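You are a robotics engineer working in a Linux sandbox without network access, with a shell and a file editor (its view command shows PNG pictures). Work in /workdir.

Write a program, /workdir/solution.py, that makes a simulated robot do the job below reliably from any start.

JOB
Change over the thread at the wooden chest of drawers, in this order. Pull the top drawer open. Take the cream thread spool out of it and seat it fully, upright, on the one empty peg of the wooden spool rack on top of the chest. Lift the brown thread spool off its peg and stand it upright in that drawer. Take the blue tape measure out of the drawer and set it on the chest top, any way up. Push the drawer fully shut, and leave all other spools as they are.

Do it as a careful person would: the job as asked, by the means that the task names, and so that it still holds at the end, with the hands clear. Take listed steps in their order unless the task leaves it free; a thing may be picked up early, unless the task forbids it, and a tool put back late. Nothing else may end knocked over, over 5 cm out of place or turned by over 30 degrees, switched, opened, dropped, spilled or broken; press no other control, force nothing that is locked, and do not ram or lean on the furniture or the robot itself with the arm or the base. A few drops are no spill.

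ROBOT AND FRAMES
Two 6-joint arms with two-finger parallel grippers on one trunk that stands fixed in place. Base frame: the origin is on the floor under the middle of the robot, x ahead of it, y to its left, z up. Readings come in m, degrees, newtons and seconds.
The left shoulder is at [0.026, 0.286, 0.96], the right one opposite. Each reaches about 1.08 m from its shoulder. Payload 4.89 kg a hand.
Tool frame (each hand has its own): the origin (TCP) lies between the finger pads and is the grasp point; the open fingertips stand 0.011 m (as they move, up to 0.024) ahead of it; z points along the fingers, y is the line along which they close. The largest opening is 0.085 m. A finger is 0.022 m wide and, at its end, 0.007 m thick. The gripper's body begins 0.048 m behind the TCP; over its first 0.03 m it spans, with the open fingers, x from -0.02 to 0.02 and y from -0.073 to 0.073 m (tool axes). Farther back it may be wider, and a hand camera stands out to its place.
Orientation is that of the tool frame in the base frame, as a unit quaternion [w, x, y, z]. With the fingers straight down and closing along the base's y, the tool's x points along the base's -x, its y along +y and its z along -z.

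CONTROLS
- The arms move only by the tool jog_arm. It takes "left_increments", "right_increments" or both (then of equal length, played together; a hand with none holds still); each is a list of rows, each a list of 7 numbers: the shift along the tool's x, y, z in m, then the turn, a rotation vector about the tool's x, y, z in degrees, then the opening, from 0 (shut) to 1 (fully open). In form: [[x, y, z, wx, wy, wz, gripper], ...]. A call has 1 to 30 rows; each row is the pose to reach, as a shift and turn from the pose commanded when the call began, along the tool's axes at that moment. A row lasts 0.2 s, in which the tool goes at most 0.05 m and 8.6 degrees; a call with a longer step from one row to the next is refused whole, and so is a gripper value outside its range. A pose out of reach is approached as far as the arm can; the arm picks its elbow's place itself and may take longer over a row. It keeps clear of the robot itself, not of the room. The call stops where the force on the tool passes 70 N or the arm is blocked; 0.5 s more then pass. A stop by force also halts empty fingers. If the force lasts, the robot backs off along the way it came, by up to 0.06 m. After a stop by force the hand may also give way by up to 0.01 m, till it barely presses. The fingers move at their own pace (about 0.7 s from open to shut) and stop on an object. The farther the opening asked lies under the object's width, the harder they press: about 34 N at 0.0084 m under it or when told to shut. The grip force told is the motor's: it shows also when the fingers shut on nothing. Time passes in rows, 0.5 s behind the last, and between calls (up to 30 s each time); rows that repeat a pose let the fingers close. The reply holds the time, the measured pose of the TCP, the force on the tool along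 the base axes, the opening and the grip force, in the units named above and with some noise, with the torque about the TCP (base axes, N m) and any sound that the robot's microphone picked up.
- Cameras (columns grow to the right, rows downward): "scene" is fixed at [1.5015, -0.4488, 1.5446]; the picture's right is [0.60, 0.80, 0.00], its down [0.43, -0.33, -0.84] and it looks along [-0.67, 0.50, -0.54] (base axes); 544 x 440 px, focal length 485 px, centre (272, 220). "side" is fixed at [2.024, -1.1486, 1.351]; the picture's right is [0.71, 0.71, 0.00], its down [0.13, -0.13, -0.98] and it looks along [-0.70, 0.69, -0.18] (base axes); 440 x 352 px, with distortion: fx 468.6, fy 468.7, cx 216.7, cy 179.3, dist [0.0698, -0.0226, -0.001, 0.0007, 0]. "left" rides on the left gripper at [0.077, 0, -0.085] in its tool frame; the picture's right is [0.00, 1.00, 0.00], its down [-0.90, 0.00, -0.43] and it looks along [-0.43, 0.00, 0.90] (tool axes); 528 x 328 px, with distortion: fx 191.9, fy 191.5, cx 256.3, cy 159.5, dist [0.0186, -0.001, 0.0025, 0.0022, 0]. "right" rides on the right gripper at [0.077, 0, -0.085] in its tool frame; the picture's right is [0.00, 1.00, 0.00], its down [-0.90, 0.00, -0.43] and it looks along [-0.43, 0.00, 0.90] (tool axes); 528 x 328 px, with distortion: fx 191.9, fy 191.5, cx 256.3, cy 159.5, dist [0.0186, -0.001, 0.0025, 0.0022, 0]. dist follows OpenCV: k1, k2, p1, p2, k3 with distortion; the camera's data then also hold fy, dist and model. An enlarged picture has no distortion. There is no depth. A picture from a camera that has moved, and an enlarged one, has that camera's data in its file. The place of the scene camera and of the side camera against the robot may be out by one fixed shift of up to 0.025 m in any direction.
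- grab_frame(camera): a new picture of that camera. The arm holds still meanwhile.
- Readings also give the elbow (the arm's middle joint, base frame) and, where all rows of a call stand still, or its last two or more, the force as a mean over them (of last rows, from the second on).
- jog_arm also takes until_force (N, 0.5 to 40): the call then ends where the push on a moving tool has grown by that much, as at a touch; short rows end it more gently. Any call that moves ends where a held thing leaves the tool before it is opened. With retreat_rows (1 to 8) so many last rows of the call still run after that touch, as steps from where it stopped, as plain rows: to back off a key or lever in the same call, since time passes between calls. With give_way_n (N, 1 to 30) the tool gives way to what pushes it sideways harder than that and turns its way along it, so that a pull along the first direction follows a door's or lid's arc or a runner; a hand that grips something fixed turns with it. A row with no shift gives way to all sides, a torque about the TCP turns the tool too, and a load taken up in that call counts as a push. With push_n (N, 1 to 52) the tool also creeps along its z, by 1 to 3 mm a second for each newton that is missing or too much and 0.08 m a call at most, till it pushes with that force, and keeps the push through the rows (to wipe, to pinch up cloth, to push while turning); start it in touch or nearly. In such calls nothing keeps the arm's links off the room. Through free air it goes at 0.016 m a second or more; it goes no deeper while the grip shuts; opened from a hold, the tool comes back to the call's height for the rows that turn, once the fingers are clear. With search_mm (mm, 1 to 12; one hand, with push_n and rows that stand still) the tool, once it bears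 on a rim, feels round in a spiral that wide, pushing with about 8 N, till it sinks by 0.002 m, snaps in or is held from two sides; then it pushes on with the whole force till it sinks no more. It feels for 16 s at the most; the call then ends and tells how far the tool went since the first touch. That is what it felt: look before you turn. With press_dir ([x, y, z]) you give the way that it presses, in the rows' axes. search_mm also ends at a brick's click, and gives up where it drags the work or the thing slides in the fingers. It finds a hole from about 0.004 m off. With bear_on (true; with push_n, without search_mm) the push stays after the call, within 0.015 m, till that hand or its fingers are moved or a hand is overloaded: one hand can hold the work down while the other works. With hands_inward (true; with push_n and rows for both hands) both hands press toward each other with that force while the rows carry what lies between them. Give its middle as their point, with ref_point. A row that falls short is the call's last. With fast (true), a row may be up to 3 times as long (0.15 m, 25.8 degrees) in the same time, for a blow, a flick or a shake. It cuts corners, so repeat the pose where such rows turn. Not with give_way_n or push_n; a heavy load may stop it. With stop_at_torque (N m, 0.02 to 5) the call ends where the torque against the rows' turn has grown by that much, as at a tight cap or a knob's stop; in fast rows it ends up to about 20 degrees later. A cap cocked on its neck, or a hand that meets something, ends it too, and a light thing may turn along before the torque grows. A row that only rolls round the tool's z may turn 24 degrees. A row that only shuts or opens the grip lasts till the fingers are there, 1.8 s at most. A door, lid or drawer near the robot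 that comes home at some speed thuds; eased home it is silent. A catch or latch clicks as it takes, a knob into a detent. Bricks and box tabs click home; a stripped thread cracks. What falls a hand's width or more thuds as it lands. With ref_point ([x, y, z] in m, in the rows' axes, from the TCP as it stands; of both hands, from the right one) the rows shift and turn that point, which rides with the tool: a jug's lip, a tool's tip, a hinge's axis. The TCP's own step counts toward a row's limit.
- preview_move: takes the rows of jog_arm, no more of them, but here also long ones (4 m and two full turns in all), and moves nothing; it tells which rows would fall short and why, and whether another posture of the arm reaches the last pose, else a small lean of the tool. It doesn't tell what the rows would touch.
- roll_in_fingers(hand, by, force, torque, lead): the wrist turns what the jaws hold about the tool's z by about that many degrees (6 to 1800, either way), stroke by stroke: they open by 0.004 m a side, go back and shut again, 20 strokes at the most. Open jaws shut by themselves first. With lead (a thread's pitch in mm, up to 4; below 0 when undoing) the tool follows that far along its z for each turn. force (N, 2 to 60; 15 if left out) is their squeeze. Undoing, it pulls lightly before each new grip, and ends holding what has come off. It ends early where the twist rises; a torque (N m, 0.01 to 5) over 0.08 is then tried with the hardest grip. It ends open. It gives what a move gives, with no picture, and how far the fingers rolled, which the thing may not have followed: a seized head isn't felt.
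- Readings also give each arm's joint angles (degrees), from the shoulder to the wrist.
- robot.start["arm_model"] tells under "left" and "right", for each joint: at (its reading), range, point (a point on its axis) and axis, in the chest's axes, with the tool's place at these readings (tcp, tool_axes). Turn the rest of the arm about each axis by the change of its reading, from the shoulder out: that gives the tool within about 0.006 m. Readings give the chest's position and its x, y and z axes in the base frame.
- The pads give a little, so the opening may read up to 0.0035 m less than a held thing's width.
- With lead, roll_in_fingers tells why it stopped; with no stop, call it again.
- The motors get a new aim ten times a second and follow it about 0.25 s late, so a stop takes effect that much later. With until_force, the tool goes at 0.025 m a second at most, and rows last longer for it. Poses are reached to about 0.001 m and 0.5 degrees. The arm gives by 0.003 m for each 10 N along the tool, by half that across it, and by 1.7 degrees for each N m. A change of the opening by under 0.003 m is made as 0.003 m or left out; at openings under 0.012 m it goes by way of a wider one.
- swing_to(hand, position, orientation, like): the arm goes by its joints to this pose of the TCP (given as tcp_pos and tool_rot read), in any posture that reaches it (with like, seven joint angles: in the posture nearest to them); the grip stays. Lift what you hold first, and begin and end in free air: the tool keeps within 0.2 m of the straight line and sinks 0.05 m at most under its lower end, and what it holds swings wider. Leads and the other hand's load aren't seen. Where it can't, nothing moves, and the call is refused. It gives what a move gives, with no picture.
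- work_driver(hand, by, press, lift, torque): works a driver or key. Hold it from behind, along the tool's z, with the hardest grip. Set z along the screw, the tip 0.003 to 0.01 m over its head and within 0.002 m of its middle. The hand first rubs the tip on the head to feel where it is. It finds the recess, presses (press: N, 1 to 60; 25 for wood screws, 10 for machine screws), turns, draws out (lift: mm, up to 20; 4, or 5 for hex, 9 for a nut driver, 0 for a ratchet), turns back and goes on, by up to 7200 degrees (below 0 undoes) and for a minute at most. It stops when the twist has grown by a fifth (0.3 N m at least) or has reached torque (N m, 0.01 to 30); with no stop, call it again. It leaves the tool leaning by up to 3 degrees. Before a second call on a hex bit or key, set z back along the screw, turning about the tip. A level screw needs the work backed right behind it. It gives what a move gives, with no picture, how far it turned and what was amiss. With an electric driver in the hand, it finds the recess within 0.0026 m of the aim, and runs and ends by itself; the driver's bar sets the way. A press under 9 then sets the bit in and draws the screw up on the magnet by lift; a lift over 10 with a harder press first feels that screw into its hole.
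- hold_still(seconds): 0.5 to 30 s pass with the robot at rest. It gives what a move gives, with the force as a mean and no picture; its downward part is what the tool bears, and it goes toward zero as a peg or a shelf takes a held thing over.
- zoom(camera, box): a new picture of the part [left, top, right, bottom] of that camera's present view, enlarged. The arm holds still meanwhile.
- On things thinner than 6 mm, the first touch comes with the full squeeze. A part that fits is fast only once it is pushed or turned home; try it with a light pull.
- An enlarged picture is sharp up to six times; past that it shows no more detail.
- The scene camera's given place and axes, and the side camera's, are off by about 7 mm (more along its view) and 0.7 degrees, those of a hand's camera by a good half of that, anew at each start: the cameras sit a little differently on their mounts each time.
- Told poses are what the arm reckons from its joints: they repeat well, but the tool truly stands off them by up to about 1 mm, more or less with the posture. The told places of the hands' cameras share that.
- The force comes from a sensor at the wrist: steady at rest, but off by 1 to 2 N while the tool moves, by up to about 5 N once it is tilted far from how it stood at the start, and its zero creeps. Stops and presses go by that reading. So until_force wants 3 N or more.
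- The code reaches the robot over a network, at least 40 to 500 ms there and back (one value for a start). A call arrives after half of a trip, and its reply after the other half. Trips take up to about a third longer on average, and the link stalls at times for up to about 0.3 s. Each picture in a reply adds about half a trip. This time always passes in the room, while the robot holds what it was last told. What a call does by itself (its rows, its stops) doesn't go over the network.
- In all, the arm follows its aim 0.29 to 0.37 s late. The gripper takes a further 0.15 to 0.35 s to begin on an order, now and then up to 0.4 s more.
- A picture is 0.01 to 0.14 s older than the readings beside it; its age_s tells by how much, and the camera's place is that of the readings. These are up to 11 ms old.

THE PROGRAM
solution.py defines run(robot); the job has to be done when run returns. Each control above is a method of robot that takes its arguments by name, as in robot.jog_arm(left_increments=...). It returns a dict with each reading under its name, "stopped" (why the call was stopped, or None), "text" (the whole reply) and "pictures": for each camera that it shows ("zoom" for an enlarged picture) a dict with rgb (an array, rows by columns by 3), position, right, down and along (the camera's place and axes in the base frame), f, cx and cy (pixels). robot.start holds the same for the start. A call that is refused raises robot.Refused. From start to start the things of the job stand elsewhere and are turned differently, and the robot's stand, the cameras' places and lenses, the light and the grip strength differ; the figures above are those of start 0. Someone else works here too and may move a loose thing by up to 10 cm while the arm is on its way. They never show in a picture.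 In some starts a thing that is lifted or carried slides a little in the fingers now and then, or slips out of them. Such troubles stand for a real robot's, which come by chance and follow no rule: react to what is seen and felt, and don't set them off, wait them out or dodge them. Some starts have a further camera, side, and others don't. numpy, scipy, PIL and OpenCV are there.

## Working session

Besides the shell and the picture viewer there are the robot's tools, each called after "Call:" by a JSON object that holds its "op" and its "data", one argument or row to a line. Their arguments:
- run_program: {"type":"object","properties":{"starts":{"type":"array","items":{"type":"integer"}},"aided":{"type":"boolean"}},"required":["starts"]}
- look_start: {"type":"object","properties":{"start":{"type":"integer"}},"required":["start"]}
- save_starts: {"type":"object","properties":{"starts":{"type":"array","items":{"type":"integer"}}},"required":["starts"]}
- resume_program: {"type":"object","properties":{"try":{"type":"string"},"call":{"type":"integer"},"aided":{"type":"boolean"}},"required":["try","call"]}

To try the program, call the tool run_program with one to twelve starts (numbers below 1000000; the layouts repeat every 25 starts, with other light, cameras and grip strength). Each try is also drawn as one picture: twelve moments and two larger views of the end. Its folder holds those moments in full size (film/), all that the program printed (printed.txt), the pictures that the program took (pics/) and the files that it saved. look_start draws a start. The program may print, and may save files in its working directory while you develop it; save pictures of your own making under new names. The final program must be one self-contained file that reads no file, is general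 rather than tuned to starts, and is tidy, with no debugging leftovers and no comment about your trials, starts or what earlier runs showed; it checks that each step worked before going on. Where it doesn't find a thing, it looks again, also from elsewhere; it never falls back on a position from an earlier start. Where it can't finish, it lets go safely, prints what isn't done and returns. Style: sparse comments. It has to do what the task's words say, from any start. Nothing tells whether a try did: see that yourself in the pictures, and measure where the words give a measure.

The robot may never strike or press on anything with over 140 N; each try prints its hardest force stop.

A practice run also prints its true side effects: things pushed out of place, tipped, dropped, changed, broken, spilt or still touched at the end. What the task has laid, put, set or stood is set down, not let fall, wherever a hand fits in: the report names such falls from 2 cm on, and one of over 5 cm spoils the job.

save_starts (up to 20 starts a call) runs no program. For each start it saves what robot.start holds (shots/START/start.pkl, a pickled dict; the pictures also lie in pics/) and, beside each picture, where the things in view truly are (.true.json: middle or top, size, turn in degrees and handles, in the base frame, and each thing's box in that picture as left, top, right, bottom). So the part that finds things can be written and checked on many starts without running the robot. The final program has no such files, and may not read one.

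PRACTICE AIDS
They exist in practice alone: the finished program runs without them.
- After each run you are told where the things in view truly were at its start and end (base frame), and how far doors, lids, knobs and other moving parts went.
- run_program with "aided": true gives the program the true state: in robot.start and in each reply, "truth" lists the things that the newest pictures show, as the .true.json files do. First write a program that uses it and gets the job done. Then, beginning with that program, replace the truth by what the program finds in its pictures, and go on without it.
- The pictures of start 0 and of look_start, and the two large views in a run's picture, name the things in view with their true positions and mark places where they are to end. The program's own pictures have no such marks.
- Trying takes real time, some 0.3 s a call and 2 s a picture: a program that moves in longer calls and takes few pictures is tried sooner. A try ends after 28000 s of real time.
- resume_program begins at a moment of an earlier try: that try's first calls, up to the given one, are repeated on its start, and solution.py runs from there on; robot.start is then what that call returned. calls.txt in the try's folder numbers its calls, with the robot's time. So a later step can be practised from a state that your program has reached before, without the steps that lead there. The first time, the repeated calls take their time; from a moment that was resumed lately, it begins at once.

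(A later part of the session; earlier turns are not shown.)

Call:
{"op": "run_program", "data": {
  "starts": [112,113,114,115,116,117,118,119,120,121,122,123]
}}

```text
start 112: the program ran to its end; ended at 274 s after 101 calls; force stops 0; side effects: none; picture: runs/025_start112/film.png
truly, at the start (base frame, m): top notions chest drawer middle [0.797, 0.051, 0.81], slid to 0.0 (shut 0.0, open 0.343); free peg top [0.904, 0.33, 0.962], turned -135.0 degrees; thread spool middle [1.019, 0.151, 0.989], turned -135.0 degrees; notions chest top top [0.845, 0.004, 0.95], turned -135.0 degrees; measuring jug middle [0.704, -0.138, 1.022], turned -135.0 degrees; fabric offcut middle [0.847, 0.012, 0.951], its own corners [[1.019, -0.011, 0.95], [0.847, 0.175, 0.952], [0.692, 0.04, 0.951], [0.864, -0.145, 0.955]], 100% lying open
truly, at the end (base frame, m): top notions chest drawer middle [0.797, 0.051, 0.81], slid to 0.0 (shut 0.0, open 0.343); thread spool middle [0.905, 0.33, 0.989], turned 122.0 degrees; free peg top [0.904, 0.33, 0.962], turned -135.0 degrees; thread spool middle [0.877, -0.002, 0.796], turned 105.0 degrees; tape measure middle [0.833, 0.227, 0.983], turned -166.0 degrees; notions chest top top [0.845, 0.004, 0.95], turned -135.0 degrees; measuring jug middle [0.704, -0.138, 1.022], turned -135.0 degrees; fabric offcut middle [0.847, 0.012, 0.951], its own corners [[1.019, -0.011, 0.95], [0.847, 0.175, 0.952], [0.692, 0.04, 0.951], [0.864, -0.145, 0.955]], 100% lying open
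truly, parts that move: top notions chest drawer slides from 0 (shut) to 343 (open) mm: 0 at the start, 0 to 343 on the way, 0 at the end; second notions chest drawer slides from 0 (shut) to 343 (open) mm: 0 at the start, 0 to 0 on the way, 0 at the end
Done.

start 113: the program ran to its end; ended at 314 s after 115 calls; force stops 0; side effects: none; picture: runs/025_start113/film.png
truly, at the start (base frame, m): top notions chest drawer middle [1.0, 0.228, 0.81], slid to 0.0 (shut 0.0, open 0.343); free peg top [0.727, 0.106, 0.962], turned 0.0 degrees; thread spool middle [0.773, 0.314, 0.989], turned 0.0 degrees; notions chest top top [1.0, 0.295, 0.95], turned 0.0 degrees
truly, at the end (base frame, m): top notions chest drawer middle [1.0, 0.228, 0.81], slid to 0.0 (shut 0.0, open 0.343); thread spool middle [0.727, 0.106, 0.989], turned 38.0 degrees; free peg top [0.727, 0.106, 0.962], turned 0.0 degrees; thread spool middle [0.701, 0.223, 0.796], turned -65.0 degrees; tape measure middle [0.661, 0.24, 0.983], turned 105.0 degrees; notions chest top top [1.0, 0.295, 0.95], turned 0.0 degrees
truly, parts that move: top notions chest drawer slides from 0 (shut) to 343 (open) mm: 0 at the start, 0 to 343 on the way, 0 at the end; second notions chest drawer slides from 0 (shut) to 343 (open) mm: 0 at the start, 0 to 0 on the way, 0 at the end
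Done.

start 114: the program ran to its end; ended at 145 s after 47 calls; force stops 3, the hardest at 94 N; side effects: sprayer tipped; jug tipped; sprayer on the floor; sprayer was pushed out of place; jug was pushed out of place; picture: runs/025_start114/film.png
truly, at the start (base frame, m): top notions chest drawer middle [0.797, 0.051, 0.81], slid to 0.0 (shut 0.0, open 0.343); free peg top [0.904, 0.33, 0.962], turned -135.0 degrees; thread spool middle [1.019, 0.151, 0.989], turned -135.0 degrees; notions chest top top [0.845, 0.004, 0.95], turned -135.0 degrees; measuring jug middle [0.704, -0.138, 1.022], turned -135.0 degrees
truly, at the end (base frame, m): top notions chest drawer middle [0.797, 0.051, 0.81], slid to 0.0 (shut 0.0, open 0.343); free peg top [0.904, 0.33, 0.962], turned -135.0 degrees; thread spool middle [1.019, 0.151, 0.989], turned -135.0 degrees; notions chest top top [0.845, 0.004, 0.95], turned -135.0 degrees
truly, parts that move: top notions chest drawer slides from 0 (shut) to 343 (open) mm: 0 at the start, 0 to 0 on the way, 0 at the end; small spray bottle trigger turns from 0 (shut) to 20 (open) degrees: -0 at the start, -0 to -0 on the way, -0 at the end
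find chest: no clear way for the left arm
find chest: there is no place to look from
find chest: no clear way for the left arm
open drawer: the right arm was stopped: stopped in row 9 (right hand): the force on the tool passed its limit at 94 N (the readings are from after the stop); the commanded pose is now the measured one
open drawer: the right arm was stopped: stopped in row 4 (right hand): the force on the tool passed its limit at 89 N (the readings are from after the stop); the commanded pose is now the measured one
open drawer: the right arm was stopped: stopped in row 4 (right hand): the force on the tool passed its limit at 85 N (the readings are from after the stop); the commanded pose is now the measured one
open drawer: the right arm was stopped: stopped in row 4 (right hand): the arm was blocked (forearm on something outside); the commanded pose is now the measured one
open drawer: the right arm was stopped: stopped in row 3 (right hand): the arm was blocked (forearm on something outside); the commanded pose is now the measured one
open drawer: the right arm was stopped: stopped in row 3 (right hand): the arm was blocked (forearm on something outside); the commanded pose is now the measured one
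Not done: open the top drawer; seat the cream spool; stand the brown spool in the drawer; set the tape measure on the top; put right what a fall may have upset in the drawer; shut the drawer

start 115: the program ran to its end; ended at 262 s after 97 calls; force stops 0; side effects: none; picture: runs/025_start115/film.png
truly, at the start (base frame, m): top notions chest drawer middle [0.797, 0.051, 0.81], slid to 0.0 (shut 0.0, open 0.343); free peg top [0.904, 0.33, 0.962], turned -135.0 degrees; thread spool middle [1.019, 0.151, 0.989], turned -135.0 degrees; notions chest top top [0.845, 0.004, 0.95], turned -135.0 degrees; measuring jug middle [0.704, -0.138, 1.022], turned -135.0 degrees
truly, at the end (base frame, m): top notions chest drawer middle [0.797, 0.051, 0.81], slid to 0.0 (shut 0.0, open 0.343); thread spool middle [0.904, 0.33, 0.989], turned -103.0 degrees; free peg top [0.904, 0.33, 0.962], turned -135.0 degrees; thread spool middle [0.806, -0.073, 0.796], turned 105.0 degrees; tape measure middle [0.833, 0.225, 0.983], turned -120.0 degrees; notions chest top top [0.845, 0.004, 0.95], turned -135.0 degrees; measuring jug middle [0.704, -0.138, 1.022], turned -135.0 degrees
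truly, parts that move: top notions chest drawer slides from 0 (shut) to 343 (open) mm: 0 at the start, 0 to 343 on the way, 0 at the end; second notions chest drawer slides from 0 (shut) to 343 (open) mm: 0 at the start, 0 to 0 on the way, 0 at the end
Done.

start 116: the program ran to its end; ended at 279 s after 99 calls; force stops 0; side effects: none; picture: runs/025_start116/film.png
truly, at the start (base frame, m): top notions chest drawer middle [0.797, 0.051, 0.81], slid to -0.0 (shut 0.0, open 0.343); free peg top [0.904, 0.33, 0.962], turned -135.0 degrees; thread spool middle [1.019, 0.151, 0.989], turned -135.0 degrees; notions chest top top [0.845, 0.004, 0.95], turned -135.0 degrees; measuring jug middle [0.704, -0.138, 1.022], turned -135.0 degrees
truly, at the end (base frame, m): top notions chest drawer middle [0.797, 0.051, 0.81], slid to -0.0 (shut 0.0, open 0.343); thread spool middle [0.902, 0.33, 0.989], turned -36.0 degrees; free peg top [0.904, 0.33, 0.962], turned -135.0 degrees; thread spool middle [0.821, -0.058, 0.796], turned 100.0 degrees; tape measure middle [0.834, 0.226, 0.983], turned 15.0 degrees; notions chest top top [0.845, 0.004, 0.95], turned -135.0 degrees; measuring jug middle [0.704, -0.138, 1.022], turned -135.0 degrees
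truly, parts that move: top notions chest drawer slides from 0 (shut) to 343 (open) mm: -0 at the start, -0 to 343 on the way, -0 at the end; second notions chest drawer slides from 0 (shut) to 343 (open) mm: 0 at the start, 0 to 0 on the way, 0 at the end
Done.

start 117: the program ran to its end; ended at 269 s after 97 calls; force stops 0; side effects: none; picture: runs/025_start117/film.png
truly, at the start (base frame, m): top notions chest drawer middle [0.797, 0.051, 0.81], slid to 0.0 (shut 0.0, open 0.343); free peg top [0.904, 0.33, 0.962], turned -135.0 degrees; thread spool middle [1.019, 0.151, 0.989], turned -135.0 degrees; notions chest top top [0.845, 0.004, 0.95], turned -135.0 degrees; measuring jug middle [0.704, -0.138, 1.022], turned -135.0 degrees
truly, at the end (base frame, m): top notions chest drawer middle [0.797, 0.051, 0.81], slid to 0.0 (shut 0.0, open 0.343); thread spool middle [0.904, 0.33, 0.989], turned -7.0 degrees; free peg top [0.904, 0.33, 0.962], turned -135.0 degrees; thread spool middle [0.821, -0.058, 0.796], turned 105.0 degrees; tape measure middle [0.834, 0.227, 0.983], turned -61.0 degrees; notions chest top top [0.845, 0.004, 0.95], turned -135.0 degrees; measuring jug middle [0.704, -0.138, 1.022], turned -135.0 degrees
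truly, parts that move: top notions chest drawer slides from 0 (shut) to 343 (open) mm: 0 at the start, 0 to 343 on the way, 0 at the end; second notions chest drawer slides from 0 (shut) to 343 (open) mm: 0 at the start, 0 to 0 on the way, 0 at the end
Done.

start 118: the program ran to its end; ended at 31 s after 6 calls; force stops 0; side effects: none; picture: runs/025_start118/film.png
truly, at the start (base frame, m): top notions chest drawer middle [0.9, 0.228, 0.81], slid to 0.0 (shut 0.0, open 0.343); free peg top [0.627, 0.106, 0.962], turned 0.0 degrees; thread spool middle [0.673, 0.314, 0.989], turned 0.0 degrees; notions chest top top [0.9, 0.295, 0.95], turned 0.0 degrees; thread spool middle [0.627, 0.158, 0.989], turned 0.0 degrees; thread spool middle [0.627, 0.21, 0.989], turned 0.0 degrees; thread spool middle [0.627, 0.262, 0.989], turned 0.0 degrees; thread spool middle [0.673, 0.158, 0.989], turned 0.0 degrees; thread spool middle [0.627, 0.314, 0.989], turned 0.0 degrees; thread spool middle [0.673, 0.21, 0.989], turned 0.0 degrees; thread spool middle [0.673, 0.106, 0.989], turned 0.0 degrees; spool rack middle [0.65, 0.21, 0.975], turned 0.0 degrees; thread spool middle [0.673, 0.262, 0.989], turned 0.0 degrees
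truly, at the end (base frame, m): top notions chest drawer middle [0.9, 0.228, 0.81], slid to 0.0 (shut 0.0, open 0.343); free peg top [0.627, 0.106, 0.962], turned 0.0 degrees; thread spool middle [0.673, 0.314, 0.989], turned 0.0 degrees; notions chest top top [0.9, 0.295, 0.95], turned 0.0 degrees; thread spool middle [0.627, 0.158, 0.989], turned 0.0 degrees; thread spool middle [0.627, 0.21, 0.989], turned 0.0 degrees; thread spool middle [0.627, 0.262, 0.989], turned 0.0 degrees; thread spool middle [0.673, 0.158, 0.989], turned 0.0 degrees; thread spool middle [0.627, 0.314, 0.989], turned 0.0 degrees; thread spool middle [0.673, 0.21, 0.989], turned 0.0 degrees; thread spool middle [0.673, 0.106, 0.989], turned 0.0 degrees; spool rack middle [0.65, 0.21, 0.975], turned 0.0 degrees; thread spool middle [0.673, 0.262, 0.989], turned 0.0 degrees
truly, parts that move: top notions chest drawer slides from 0 (shut) to 343 (open) mm: 0 at the start, 0 to 0 on the way, 0 at the end
find chest: no clear way for the left arm
find chest: no clear way for the left arm
find chest: no clear way for the left arm
find chest: no clear way for the left arm
find chest: no clear way for the left arm
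find chest: no clear way for the left arm
Not done: find the chest; find the empty peg and the brown spool; open the top drawer; seat the cream spool; stand the brown spool in the drawer; set the tape measure on the top; put right what a fall may have upset in the drawer; shut the drawer

start 119: the program ran to its end; ended at 317 s after 118 calls; force stops 0; side effects: none; picture: runs/025_start119/film.png
truly, at the start (base frame, m): top notions chest drawer middle [0.9, 0.228, 0.81], slid to 0.0 (shut 0.0, open 0.343); free peg top [0.627, 0.106, 0.962], turned 0.0 degrees; thread spool middle [0.673, 0.314, 0.989], turned 0.0 degrees; notions chest top top [0.9, 0.295, 0.95], turned 0.0 degrees; thread spool middle [0.627, 0.21, 0.989], turned 0.0 degrees; thread spool middle [0.627, 0.158, 0.989], turned 0.0 degrees; thread spool middle [0.627, 0.262, 0.989], turned 0.0 degrees; thread spool middle [0.673, 0.21, 0.989], turned 0.0 degrees; thread spool middle [0.627, 0.314, 0.989], turned 0.0 degrees; thread spool middle [0.673, 0.158, 0.989], turned 0.0 degrees; thread spool middle [0.673, 0.262, 0.989], turned 0.0 degrees; spool rack middle [0.65, 0.21, 0.975], turned 0.0 degrees; thread spool middle [0.673, 0.106, 0.989], turned 0.0 degrees
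truly, at the end (base frame, m): top notions chest drawer middle [0.9, 0.228, 0.81], slid to 0.0 (shut 0.0, open 0.343); thread spool middle [0.627, 0.106, 0.989], turned -75.0 degrees; free peg top [0.627, 0.106, 0.962], turned 0.0 degrees; thread spool middle [0.739, 0.302, 0.796], turned -45.0 degrees; tape measure middle [0.8, 0.118, 0.983], turned -90.0 degrees; notions chest top top [0.9, 0.295, 0.95], turned 0.0 degrees; thread spool middle [0.627, 0.21, 0.989], turned 0.0 degrees; thread spool middle [0.627, 0.158, 0.989], turned 0.0 degrees; thread spool middle [0.627, 0.262, 0.989], turned 0.0 degrees; thread spool middle [0.673, 0.21, 0.989], turned 0.0 degrees; thread spool middle [0.627, 0.314, 0.989], turned 0.0 degrees; thread spool middle [0.673, 0.158, 0.989], turned 0.0 degrees; thread spool middle [0.673, 0.262, 0.989], turned 0.0 degrees; spool rack middle [0.65, 0.21, 0.975], turned 0.0 degrees; thread spool middle [0.673, 0.106, 0.989], turned 0.0 degrees
truly, parts that move: top notions chest drawer slides from 0 (shut) to 343 (open) mm: 0 at the start, 0 to 343 on the way, 0 at the end; second notions chest drawer slides from 0 (shut) to 343 (open) mm: 0 at the start, 0 to 0 on the way, 0 at the end
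Done.

start 120: the program ran to its end; ended at 294 s after 98 calls; force stops 0; side effects: none; picture: runs/025_start120/film.png
truly, at the start (base frame, m): top notions chest drawer middle [0.797, 0.051, 0.81], slid to 0.0 (shut 0.0, open 0.343); free peg top [0.904, 0.33, 0.962], turned -135.0 degrees; thread spool middle [1.019, 0.151, 0.989], turned -135.0 degrees; notions chest top top [0.845, 0.004, 0.95], turned -135.0 degrees; measuring jug middle [0.704, -0.138, 1.022], turned -135.0 degrees; fabric offcut middle [0.847, 0.012, 0.951], its own corners [[1.019, -0.011, 0.95], [0.847, 0.175, 0.952], [0.692, 0.04, 0.951], [0.864, -0.145, 0.955]], 100% lying open
truly, at the end (base frame, m): top notions chest drawer middle [0.797, 0.051, 0.81], slid to 0.0 (shut 0.0, open 0.343); thread spool middle [0.905, 0.33, 0.989], turned -174.0 degrees; free peg top [0.904, 0.33, 0.962], turned -135.0 degrees; thread spool middle [0.807, -0.072, 0.796], turned 105.0 degrees; tape measure middle [0.833, 0.227, 0.983], turned 30.0 degrees; notions chest top top [0.845, 0.004, 0.95], turned -135.0 degrees; measuring jug middle [0.704, -0.138, 1.022], turned -135.0 degrees; fabric offcut middle [0.847, 0.012, 0.951], its own corners [[1.019, -0.011, 0.95], [0.847, 0.175, 0.952], [0.692, 0.04, 0.951], [0.864, -0.145, 0.955]], 100% lying open
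truly, parts that move: top notions chest drawer slides from 0 (shut) to 343 (open) mm: 0 at the start, 0 to 343 on the way, 0 at the end; second notions chest drawer slides from 0 (shut) to 343 (open) mm: 0 at the start, 0 to 0 on the way, 0 at the end
Done.

start 121: the program ran to its end; ended at 330 s after 122 calls; force stops 0; side effects: none; picture: runs/025_start121/film.png
truly, at the start (base frame, m): top notions chest drawer middle [0.9, 0.228, 0.81], slid to 0.0 (shut 0.0, open 0.343); free peg top [0.627, 0.106, 0.962], turned 0.0 degrees; thread spool middle [0.673, 0.314, 0.989], turned 0.0 degrees; notions chest top top [0.9, 0.295, 0.95], turned 0.0 degrees; thread spool middle [0.627, 0.21, 0.989], turned 0.0 degrees; thread spool middle [0.627, 0.158, 0.989], turned 0.0 degrees; thread spool middle [0.627, 0.262, 0.989], turned 0.0 degrees; thread spool middle [0.673, 0.21, 0.989], turned 0.0 degrees; thread spool middle [0.627, 0.314, 0.989], turned 0.0 degrees; thread spool middle [0.673, 0.158, 0.989], turned 0.0 degrees; thread spool middle [0.673, 0.262, 0.989], turned 0.0 degrees; spool rack middle [0.65, 0.21, 0.975], turned 0.0 degrees; thread spool middle [0.673, 0.106, 0.989], turned 0.0 degrees
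truly, at the end (base frame, m): top notions chest drawer middle [0.9, 0.228, 0.81], slid to 0.0 (shut 0.0, open 0.343); thread spool middle [0.627, 0.106, 0.989], turned -12.0 degrees; free peg top [0.627, 0.106, 0.962], turned 0.0 degrees; thread spool middle [0.738, 0.302, 0.796], turned 20.0 degrees; tape measure middle [0.788, 0.122, 0.983], turned -1.0 degrees; notions chest top top [0.9, 0.295, 0.95], turned 0.0 degrees; thread spool middle [0.627, 0.21, 0.989], turned 0.0 degrees; thread spool middle [0.627, 0.158, 0.989], turned 0.0 degrees; thread spool middle [0.627, 0.262, 0.989], turned 0.0 degrees; thread spool middle [0.673, 0.21, 0.989], turned 0.0 degrees; thread spool middle [0.627, 0.314, 0.989], turned 0.0 degrees; thread spool middle [0.673, 0.158, 0.989], turned 0.0 degrees; thread spool middle [0.673, 0.262, 0.989], turned 0.0 degrees; spool rack middle [0.65, 0.21, 0.975], turned 0.0 degrees; thread spool middle [0.673, 0.106, 0.989], turned 0.0 degrees
truly, parts that move: top notions chest drawer slides from 0 (shut) to 343 (open) mm: 0 at the start, 0 to 343 on the way, 0 at the end; second notions chest drawer slides from 0 (shut) to 343 (open) mm: 0 at the start, 0 to 0 on the way, 0 at the end
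Done.

start 122: the program ran to its end; ended at 324 s after 102 calls; force stops 0; side effects: none; picture: runs/025_start122/film.png
truly, at the start (base frame, m): top notions chest drawer middle [0.797, 0.051, 0.81], slid to 0.0 (shut 0.0, open 0.343); free peg top [0.904, 0.33, 0.962], turned -135.0 degrees; thread spool middle [1.019, 0.151, 0.989], turned -135.0 degrees; notions chest top top [0.845, 0.004, 0.95], turned -135.0 degrees; measuring jug middle [0.704, -0.138, 1.022], turned -135.0 degrees
truly, at the end (base frame, m): top notions chest drawer middle [0.797, 0.051, 0.81], slid to -0.0 (shut 0.0, open 0.343); thread spool middle [0.905, 0.33, 0.989], turned -25.0 degrees; free peg top [0.904, 0.33, 0.962], turned -135.0 degrees; thread spool middle [0.877, -0.003, 0.796], turned 105.0 degrees; tape measure middle [0.834, 0.226, 0.983], turned -150.0 degrees; notions chest top top [0.845, 0.004, 0.95], turned -135.0 degrees; measuring jug middle [0.704, -0.138, 1.022], turned -135.0 degrees
truly, parts that move: top notions chest drawer slides from 0 (shut) to 343 (open) mm: 0 at the start, 0 to 343 on the way, -0 at the end; second notions chest drawer slides from 0 (shut) to 343 (open) mm: 0 at the start, 0 to 0 on the way, 0 at the end
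Done.

start 123: the program ran to its end; ended at 14 s after 6 calls; force stops 0; side effects: none; picture: runs/025_start123/film.png
truly, at the start (base frame, m): top notions chest drawer middle [0.9, 0.228, 0.81], slid to 0.0 (shut 0.0, open 0.343); free peg top [0.627, 0.106, 0.962], turned 0.0 degrees; thread spool middle [0.673, 0.314, 0.989], turned 0.0 degrees; notions chest top top [0.9, 0.295, 0.95], turned 0.0 degrees; thread spool middle [0.627, 0.21, 0.989], turned 0.0 degrees; thread spool middle [0.627, 0.158, 0.989], turned 0.0 degrees; thread spool middle [0.627, 0.262, 0.989], turned 0.0 degrees; thread spool middle [0.627, 0.314, 0.989], turned 0.0 degrees; thread spool middle [0.673, 0.21, 0.989], turned 0.0 degrees; thread spool middle [0.673, 0.158, 0.989], turned 0.0 degrees; thread spool middle [0.673, 0.262, 0.989], turned 0.0 degrees; spool rack middle [0.65, 0.21, 0.975], turned 0.0 degrees; thread spool middle [0.673, 0.106, 0.989], turned 0.0 degrees
truly, at the end (base frame, m): top notions chest drawer middle [0.9, 0.228, 0.81], slid to 0.0 (shut 0.0, open 0.343); free peg top [0.627, 0.106, 0.962], turned 0.0 degrees; thread spool middle [0.673, 0.314, 0.989], turned 0.0 degrees; notions chest top top [0.9, 0.295, 0.95], turned 0.0 degrees; thread spool middle [0.673, 0.106, 0.989], turned 0.0 degrees; thread spool middle [0.627, 0.158, 0.989], turned 0.0 degrees; thread spool middle [0.627, 0.262, 0.989], turned 0.0 degrees; thread spool middle [0.627, 0.314, 0.989], turned 0.0 degrees; thread spool middle [0.627, 0.21, 0.989], turned 0.0 degrees; thread spool middle [0.673, 0.158, 0.989], turned 0.0 degrees
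truly, parts that move: top notions chest drawer slides from 0 (shut) to 343 (open) mm: 0 at the start, 0 to 0 on the way, 0 at the end
find chest: no clear way for the left arm
find chest: no clear way for the left arm
find chest: no clear way for the left arm
find chest: no clear way for the left arm
find chest: no clear way for the left arm
find chest: no clear way for the left arm
stand clear: no clear way for the left arm
stand clear: no clear way for the left arm
stand clear: no clear way for the left arm
Not done: find the chest; find the empty peg and the brown spool; open the top drawer; seat the cream spool; stand the brown spool in the drawer; set the tape measure on the top; put right what a fall may have upset in the drawer; shut the drawer; take the hands clear
```

```bash
cd /workdir; ls; ls runs | tail -30; wc -l src/*; cat lg.sh; cat runs/025_start118/log.txt | head -50; echo; cat runs/025_start123/log.txt | head -40; echo; cat runs/025_start114/log.txt | head -80
```

```text
build.py
e1.py
e2.py
e3.py
e4.py
e5.py
e6.py
e7.py
ed.py
lg.sh
lib.py
mont.py
old
pics
runs
shots
solution.py
src
start0
summ.py
t1.py
t10.py
t11.py
t12.py
t13.py
t14.py
t15.py
t16.py
t17.py
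t18.py
t19.py
t2.py
t20.py
t21.py
t22.py
t23.py
t24.py
t25.py
t26.py
t27.py
t28.py
t29.py
t3.py
t30.py
t31.py
t32.py
t33.py
t34.py
t35.py
t36.py
t37.py
t38.py
t39.py
t4.py
t40.py
t41.py
t42.py
t43.py
t44.py
t45.py
t46.py
t47.py
t48.py
t49.py
t5.py
t50.py
t51.py
t52.py
t53.py
t54.py
t55.py
t56.py
t57.py
t58.py
t59.py
t6.py
t60.py
t61.py
t62.py
t7.py
t8.py
t9.py
v
x1.py
x2.py
022_start30
022_start31
023_start100
023_start101
023_start102
023_start103
023_start104
023_start105
023_start106
023_start107
023_start108
023_start109
023_start110
023_start111
024_start25
024_start26
024_start30
024_start31
025_start112
025_start113
025_start114
025_start115
025_start116
025_start117
025_start118
025_start119
025_start120
025_start121
025_start122
025_start123
   45 src/0_const.py
  102 src/a_kin.py
   66 src/b_view.py
   71 src/c_world.py
  223 src/d_chest.py
  386 src/e_things.py
  191 src/f_arm.py
  734 src/g_job.py
   57 src/z_debug.py
 1875 total
#!/bin/bash
grep -vE " view | route | jog |vantage|tapefit|^    [0-9]:" runs/$1/log.txt | cut -c1-${2:-170}
[1 0 14] rough F(0.8933,0.2633,0.00) F(0.6406,0.1849,-0.36)
[1 0 15] vantage left [-0.55  0.    1.45] 4.8286
[1 0 17] TROUBLE no clear way for the left arm 
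[2 0 28] rough F(0.8933,0.2633,0.00) F(0.6406,0.1849,-0.35)
[2 0 28] vantage left [-0.55  0.    1.45] 4.8286
[2 0 30] TROUBLE no clear way for the left arm 
[3 0 59] rough F(0.8933,0.2633,0.00) F(0.6406,0.1849,-0.36)
[3 0 60] vantage left [-0.55  0.    1.45] 4.8286
[3 0 62] TROUBLE no clear way for the left arm 
[4 0 75] rough F(0.8933,0.2633,0.00) F(0.6406,0.1849,-0.36)
[4 0 75] vantage left [-0.55  0.    1.45] 4.8286
[4 0 76] TROUBLE no clear way for the left arm 
[5 0 92] rough F(0.8933,0.2633,0.00) F(0.6406,0.1848,-0.35)
[5 0 92] vantage left [-0.55  0.    1.45] 4.8286
[5 0 93] TROUBLE no clear way for the left arm 
[6 0 107] rough F(0.8933,0.2633,0.00) F(0.6406,0.1848,-0.36)
[6 0 107] vantage left [-0.55  0.    1.45] 4.8286
[6 0 108] TROUBLE no clear way for the left arm 

[1 0 13] rough F(0.9137,0.3051,0.00) F(0.6594,0.2128,0.25)
[1 0 14] vantage left [-0.55   -0.0333  1.45  ] 6.2172
[1 0 14]  route left 1 [0.0485 0.05  ]
[2 9 21]  jog left 14 [0.4086 0.2462 1.2998] [-1.   1.6  0.6] 0.0853 {} None
[3 13 25]  jog left 14 [0.3787 0.2644 1.3362] [-1.3  3.1  2.1] 0.0853 {} None
[4 13 26]  view 0 192
[5 13 28]  view 1 350
[6 13 30]  view 2 638
[6 13 31] overview F(0.8892,0.2918,2.00) F(0.6496,0.2035,0.41)
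[6 13 32] vantage left [-0.2425 -0.0799  1.262 ] 10.5095
[6 13 41] TROUBLE no clear way for the left arm 
[6 13 45] TROUBLE no clear way for the left arm 
[6 13 50] TROUBLE no clear way for the left arm 
[6 13 53] TROUBLE no clear way for the left arm 
[6 13 57] TROUBLE no clear way for the left arm 
[6 13 60] TROUBLE no clear way for the left arm 
[6 13 63] TROUBLE no clear way for the left arm 
[6 13 65] TROUBLE no clear way for the left arm 
[6 13 66] TROUBLE no clear way for the left arm 

[1 0 8] rough F(0.8560,0.2356,315.00) F(0.9745,0.2250,225.31)
[1 0 8] vantage left [-0.55 -0.    1.45] 6.3915
[1 0 8]  route left 1 [0.0485 0.05  ]
[2 9 15]  jog left 20 [0.4725 0.6103 1.3362] [-0.1  2.4  0.4] 0.0853 {} None
[3 9 17]  view 0 192
[4 9 19]  view 1 389
[5 9 21]  view 2 668
[5 9 22] overview F(0.7475,0.1687,313.00) F(0.9545,0.2487,224.85)
[5 9 22] vantage left [0.0826 0.2059 1.262 ] 3.6351
[5 9 23] TROUBLE no clear way for the left arm 
[5 9 23]  route left 1 [-0.0493  0.0336]
[6 19 32]  jog left 20 [0.4131 0.3801 1.2801] [-0.6  0.7  0.6] 0.0853 {} None
[7 19 46] rough F(0.8648,0.2268,315.00) F(0.9745,0.2250,225.31)
[7 19 47] vantage left [-0.55   -0.3667  1.45  ] 7.6506
[7 19 47]  route left 1 [0.0485 0.0307]
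[8 28 55]  jog left 14 [0.3276 0.358  1.3148] [-1.6  1.2  0.6] 0.0853 {} None
[9 32 60]  jog left 14 [0.2312 0.3571 1.3361] [-2.5  2.8 -0.1] 0.0853 {} None
[10 34 62]  jog left 3 [0.2323 0.3573 1.3369] [-2.3  2.5 -0.3] 0.0853 {} None
[11 34 64]  view 3 192
[12 34 68]  view 4 350
[13 34 70]  view 5 456
[13 34 74] overview F(0.7545,0.1571,319.00) F(0.9513,0.2344,404.94)
[13 34 75] TROUBLE there is no place to look from 
[13 34 78]  route left 2 [-0.0083  0.0167]
[14 42 84]  jog left 15 [0.3203 0.3479 1.4593] [-1.9  2.  -0.5] 0.0853 {} None
[15 46 88]  jog left 15 [0.4118 0.3819 1.2813] [-0.7  0.   0.9] 0.0853 {} None
[16 46 98] rough F(0.8560,0.2356,315.00) F(0.9745,0.2250,225.31)
[16 46 98] vantage left [-0.5  -0.2   1.45] 7.3487
[16 46 98]  route left 1 [0.0483 0.05  ]
[17 58 110]  jog left 22 [0.3722 0.437  1.3352] [-0.4  3.  -0.1] 0.0853 {} None
[18 58 112]  view 6 192
[19 58 114]  view 7 438
[20 58 116]  view 8 691
[20 58 118] overview F(0.7457,0.1659,319.00) F(0.9506,0.2462,404.89)
[20 58 118] vantage left [ 0.087  -0.0127  1.262 ] -2.7786
[20 58 120] TROUBLE no clear way for the left arm 
[20 58 121]  route left 2 [-0.0165  0.0291]
[21 68 130]  jog left 23 [0.4114 0.38   1.281 ] [-0.4  0.2  0.9] 0.0853 {} None
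[22 68 138] rough F(0.8560,0.2356,315.00) F(0.9745,0.2250,225.32)
[22 68 139] vantage left [-0.3333 -0.3667  1.45  ] 7.1233
[22 68 139]  route left 1 [0.0484 0.0308]
[23 78 148]  jog left 16 [0.4214 0.3005 1.2949] [-0.6  0.7 -0.6] 0.0853 {} None
[24 83 152]  jog left 16 [0.3772 0.2117 1.3356] [-1.8  3.1 -0.6] 0.0853 {} None
[25 83 154]  view 9 192
[26 83 156]  view 10 358
[27 83 158]  view 11 590
[27 83 159] overview F(0.8806,0.0606,323.00) F(0.9527,0.2357,404.83)
[27 83 159] vantage left [-0.0774 -0.023   1.262 ] 7.0275
[27 83 159]  route left 2 [0.0307 0.0339]
[28 91 165]  jog left 15 [0.7907 0.0864 1.1488] [-1.6  1.6 -0.6] 0.0853 {} None
[29 91 169]  view 12 192
[30 91 171]  view 13 409
[30 91 171] calibrated left None
[30 91 172] vantage left [-0.2824  0.0097  1.262 ] 13.3591
[30 91 172]  route left 1 [0.0342 0.0449]
[31 98 178]  jog left 19 [0.6968 0.1781 1.1704] [-0.5  0.   0.5] 0.0853 {} None
[32 98 179]  view 14 192
[33 98 183]  view 15 353
[33 98 184] calibrated left None
[33 98 184] vantage left [-0.3237  0.0155  1.262 ] 11.2781
[33 98 184]  route left 1 [0.0447 0.05  ]
[34 105 190]  jog left 16 [0.6888 0.2188 1.1465] [-0.5  0.4  0.8] 0.0853 {} None
[35 109 197]  jog left 16 [0.639  0.2539 1.1487] [-1.   2.9  0.3] 0.0853 {} None
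[36 109 199]  view 16 192
[37 109 202]  view 17 399
[37 109 203] calibrated left [-0.0011 -0.0066  0.0025  0.0033 -0.0028 -0.0047]
[37 109 204] rack F(0.9622,0.2414,405.26) [0.7795 0.7958 0.7473] 
    0: T([1.02   0.1518 0.962 ],h0.0540,c[0.33 0.21 0.13])
    1: T([0.983  0.1885 0.962 ],h0.0540,c[0.71 0.47 0.49])
    2: T([0.9459 0.2251 0.962 ],h0.0540,c[0.16 0.2  0.34])
    3: T([0.909  0.2617 0.962 ],h0.0540,c[0.71 0.67 0.63])
    4: T([0.8722 0.2981 0.962 ],h0.0540,c[0.57 0.4  0.14])
    5: T([1.0524 0.1844 0.962 ],h0.0540,c[0.35 0.33 0.34])
    6: T([1.0154 0.2211 0.962 ],h0.0540,c[0.17 0.24 0.17])
    7: T([0.9783 0.2576 0.962 ],h0.0540,c[0.11 0.1  0.09])
    8: T([0.9414 0.2942 0.962 ],h0.0540,c[0.33 0.11 0.14])
[37 109 204] chest F(0.8431,-0.0201,314.96) [16, 49]
[37 109 204] pegs {9} 0 0.0452 0.4118
[37 109 205] knob [   -inf    -inf    -inf -2.7537] right 1 [-0.      0.8192 -0.5736]
[37 109 205]  route left 1 [0.05   0.0486]
```

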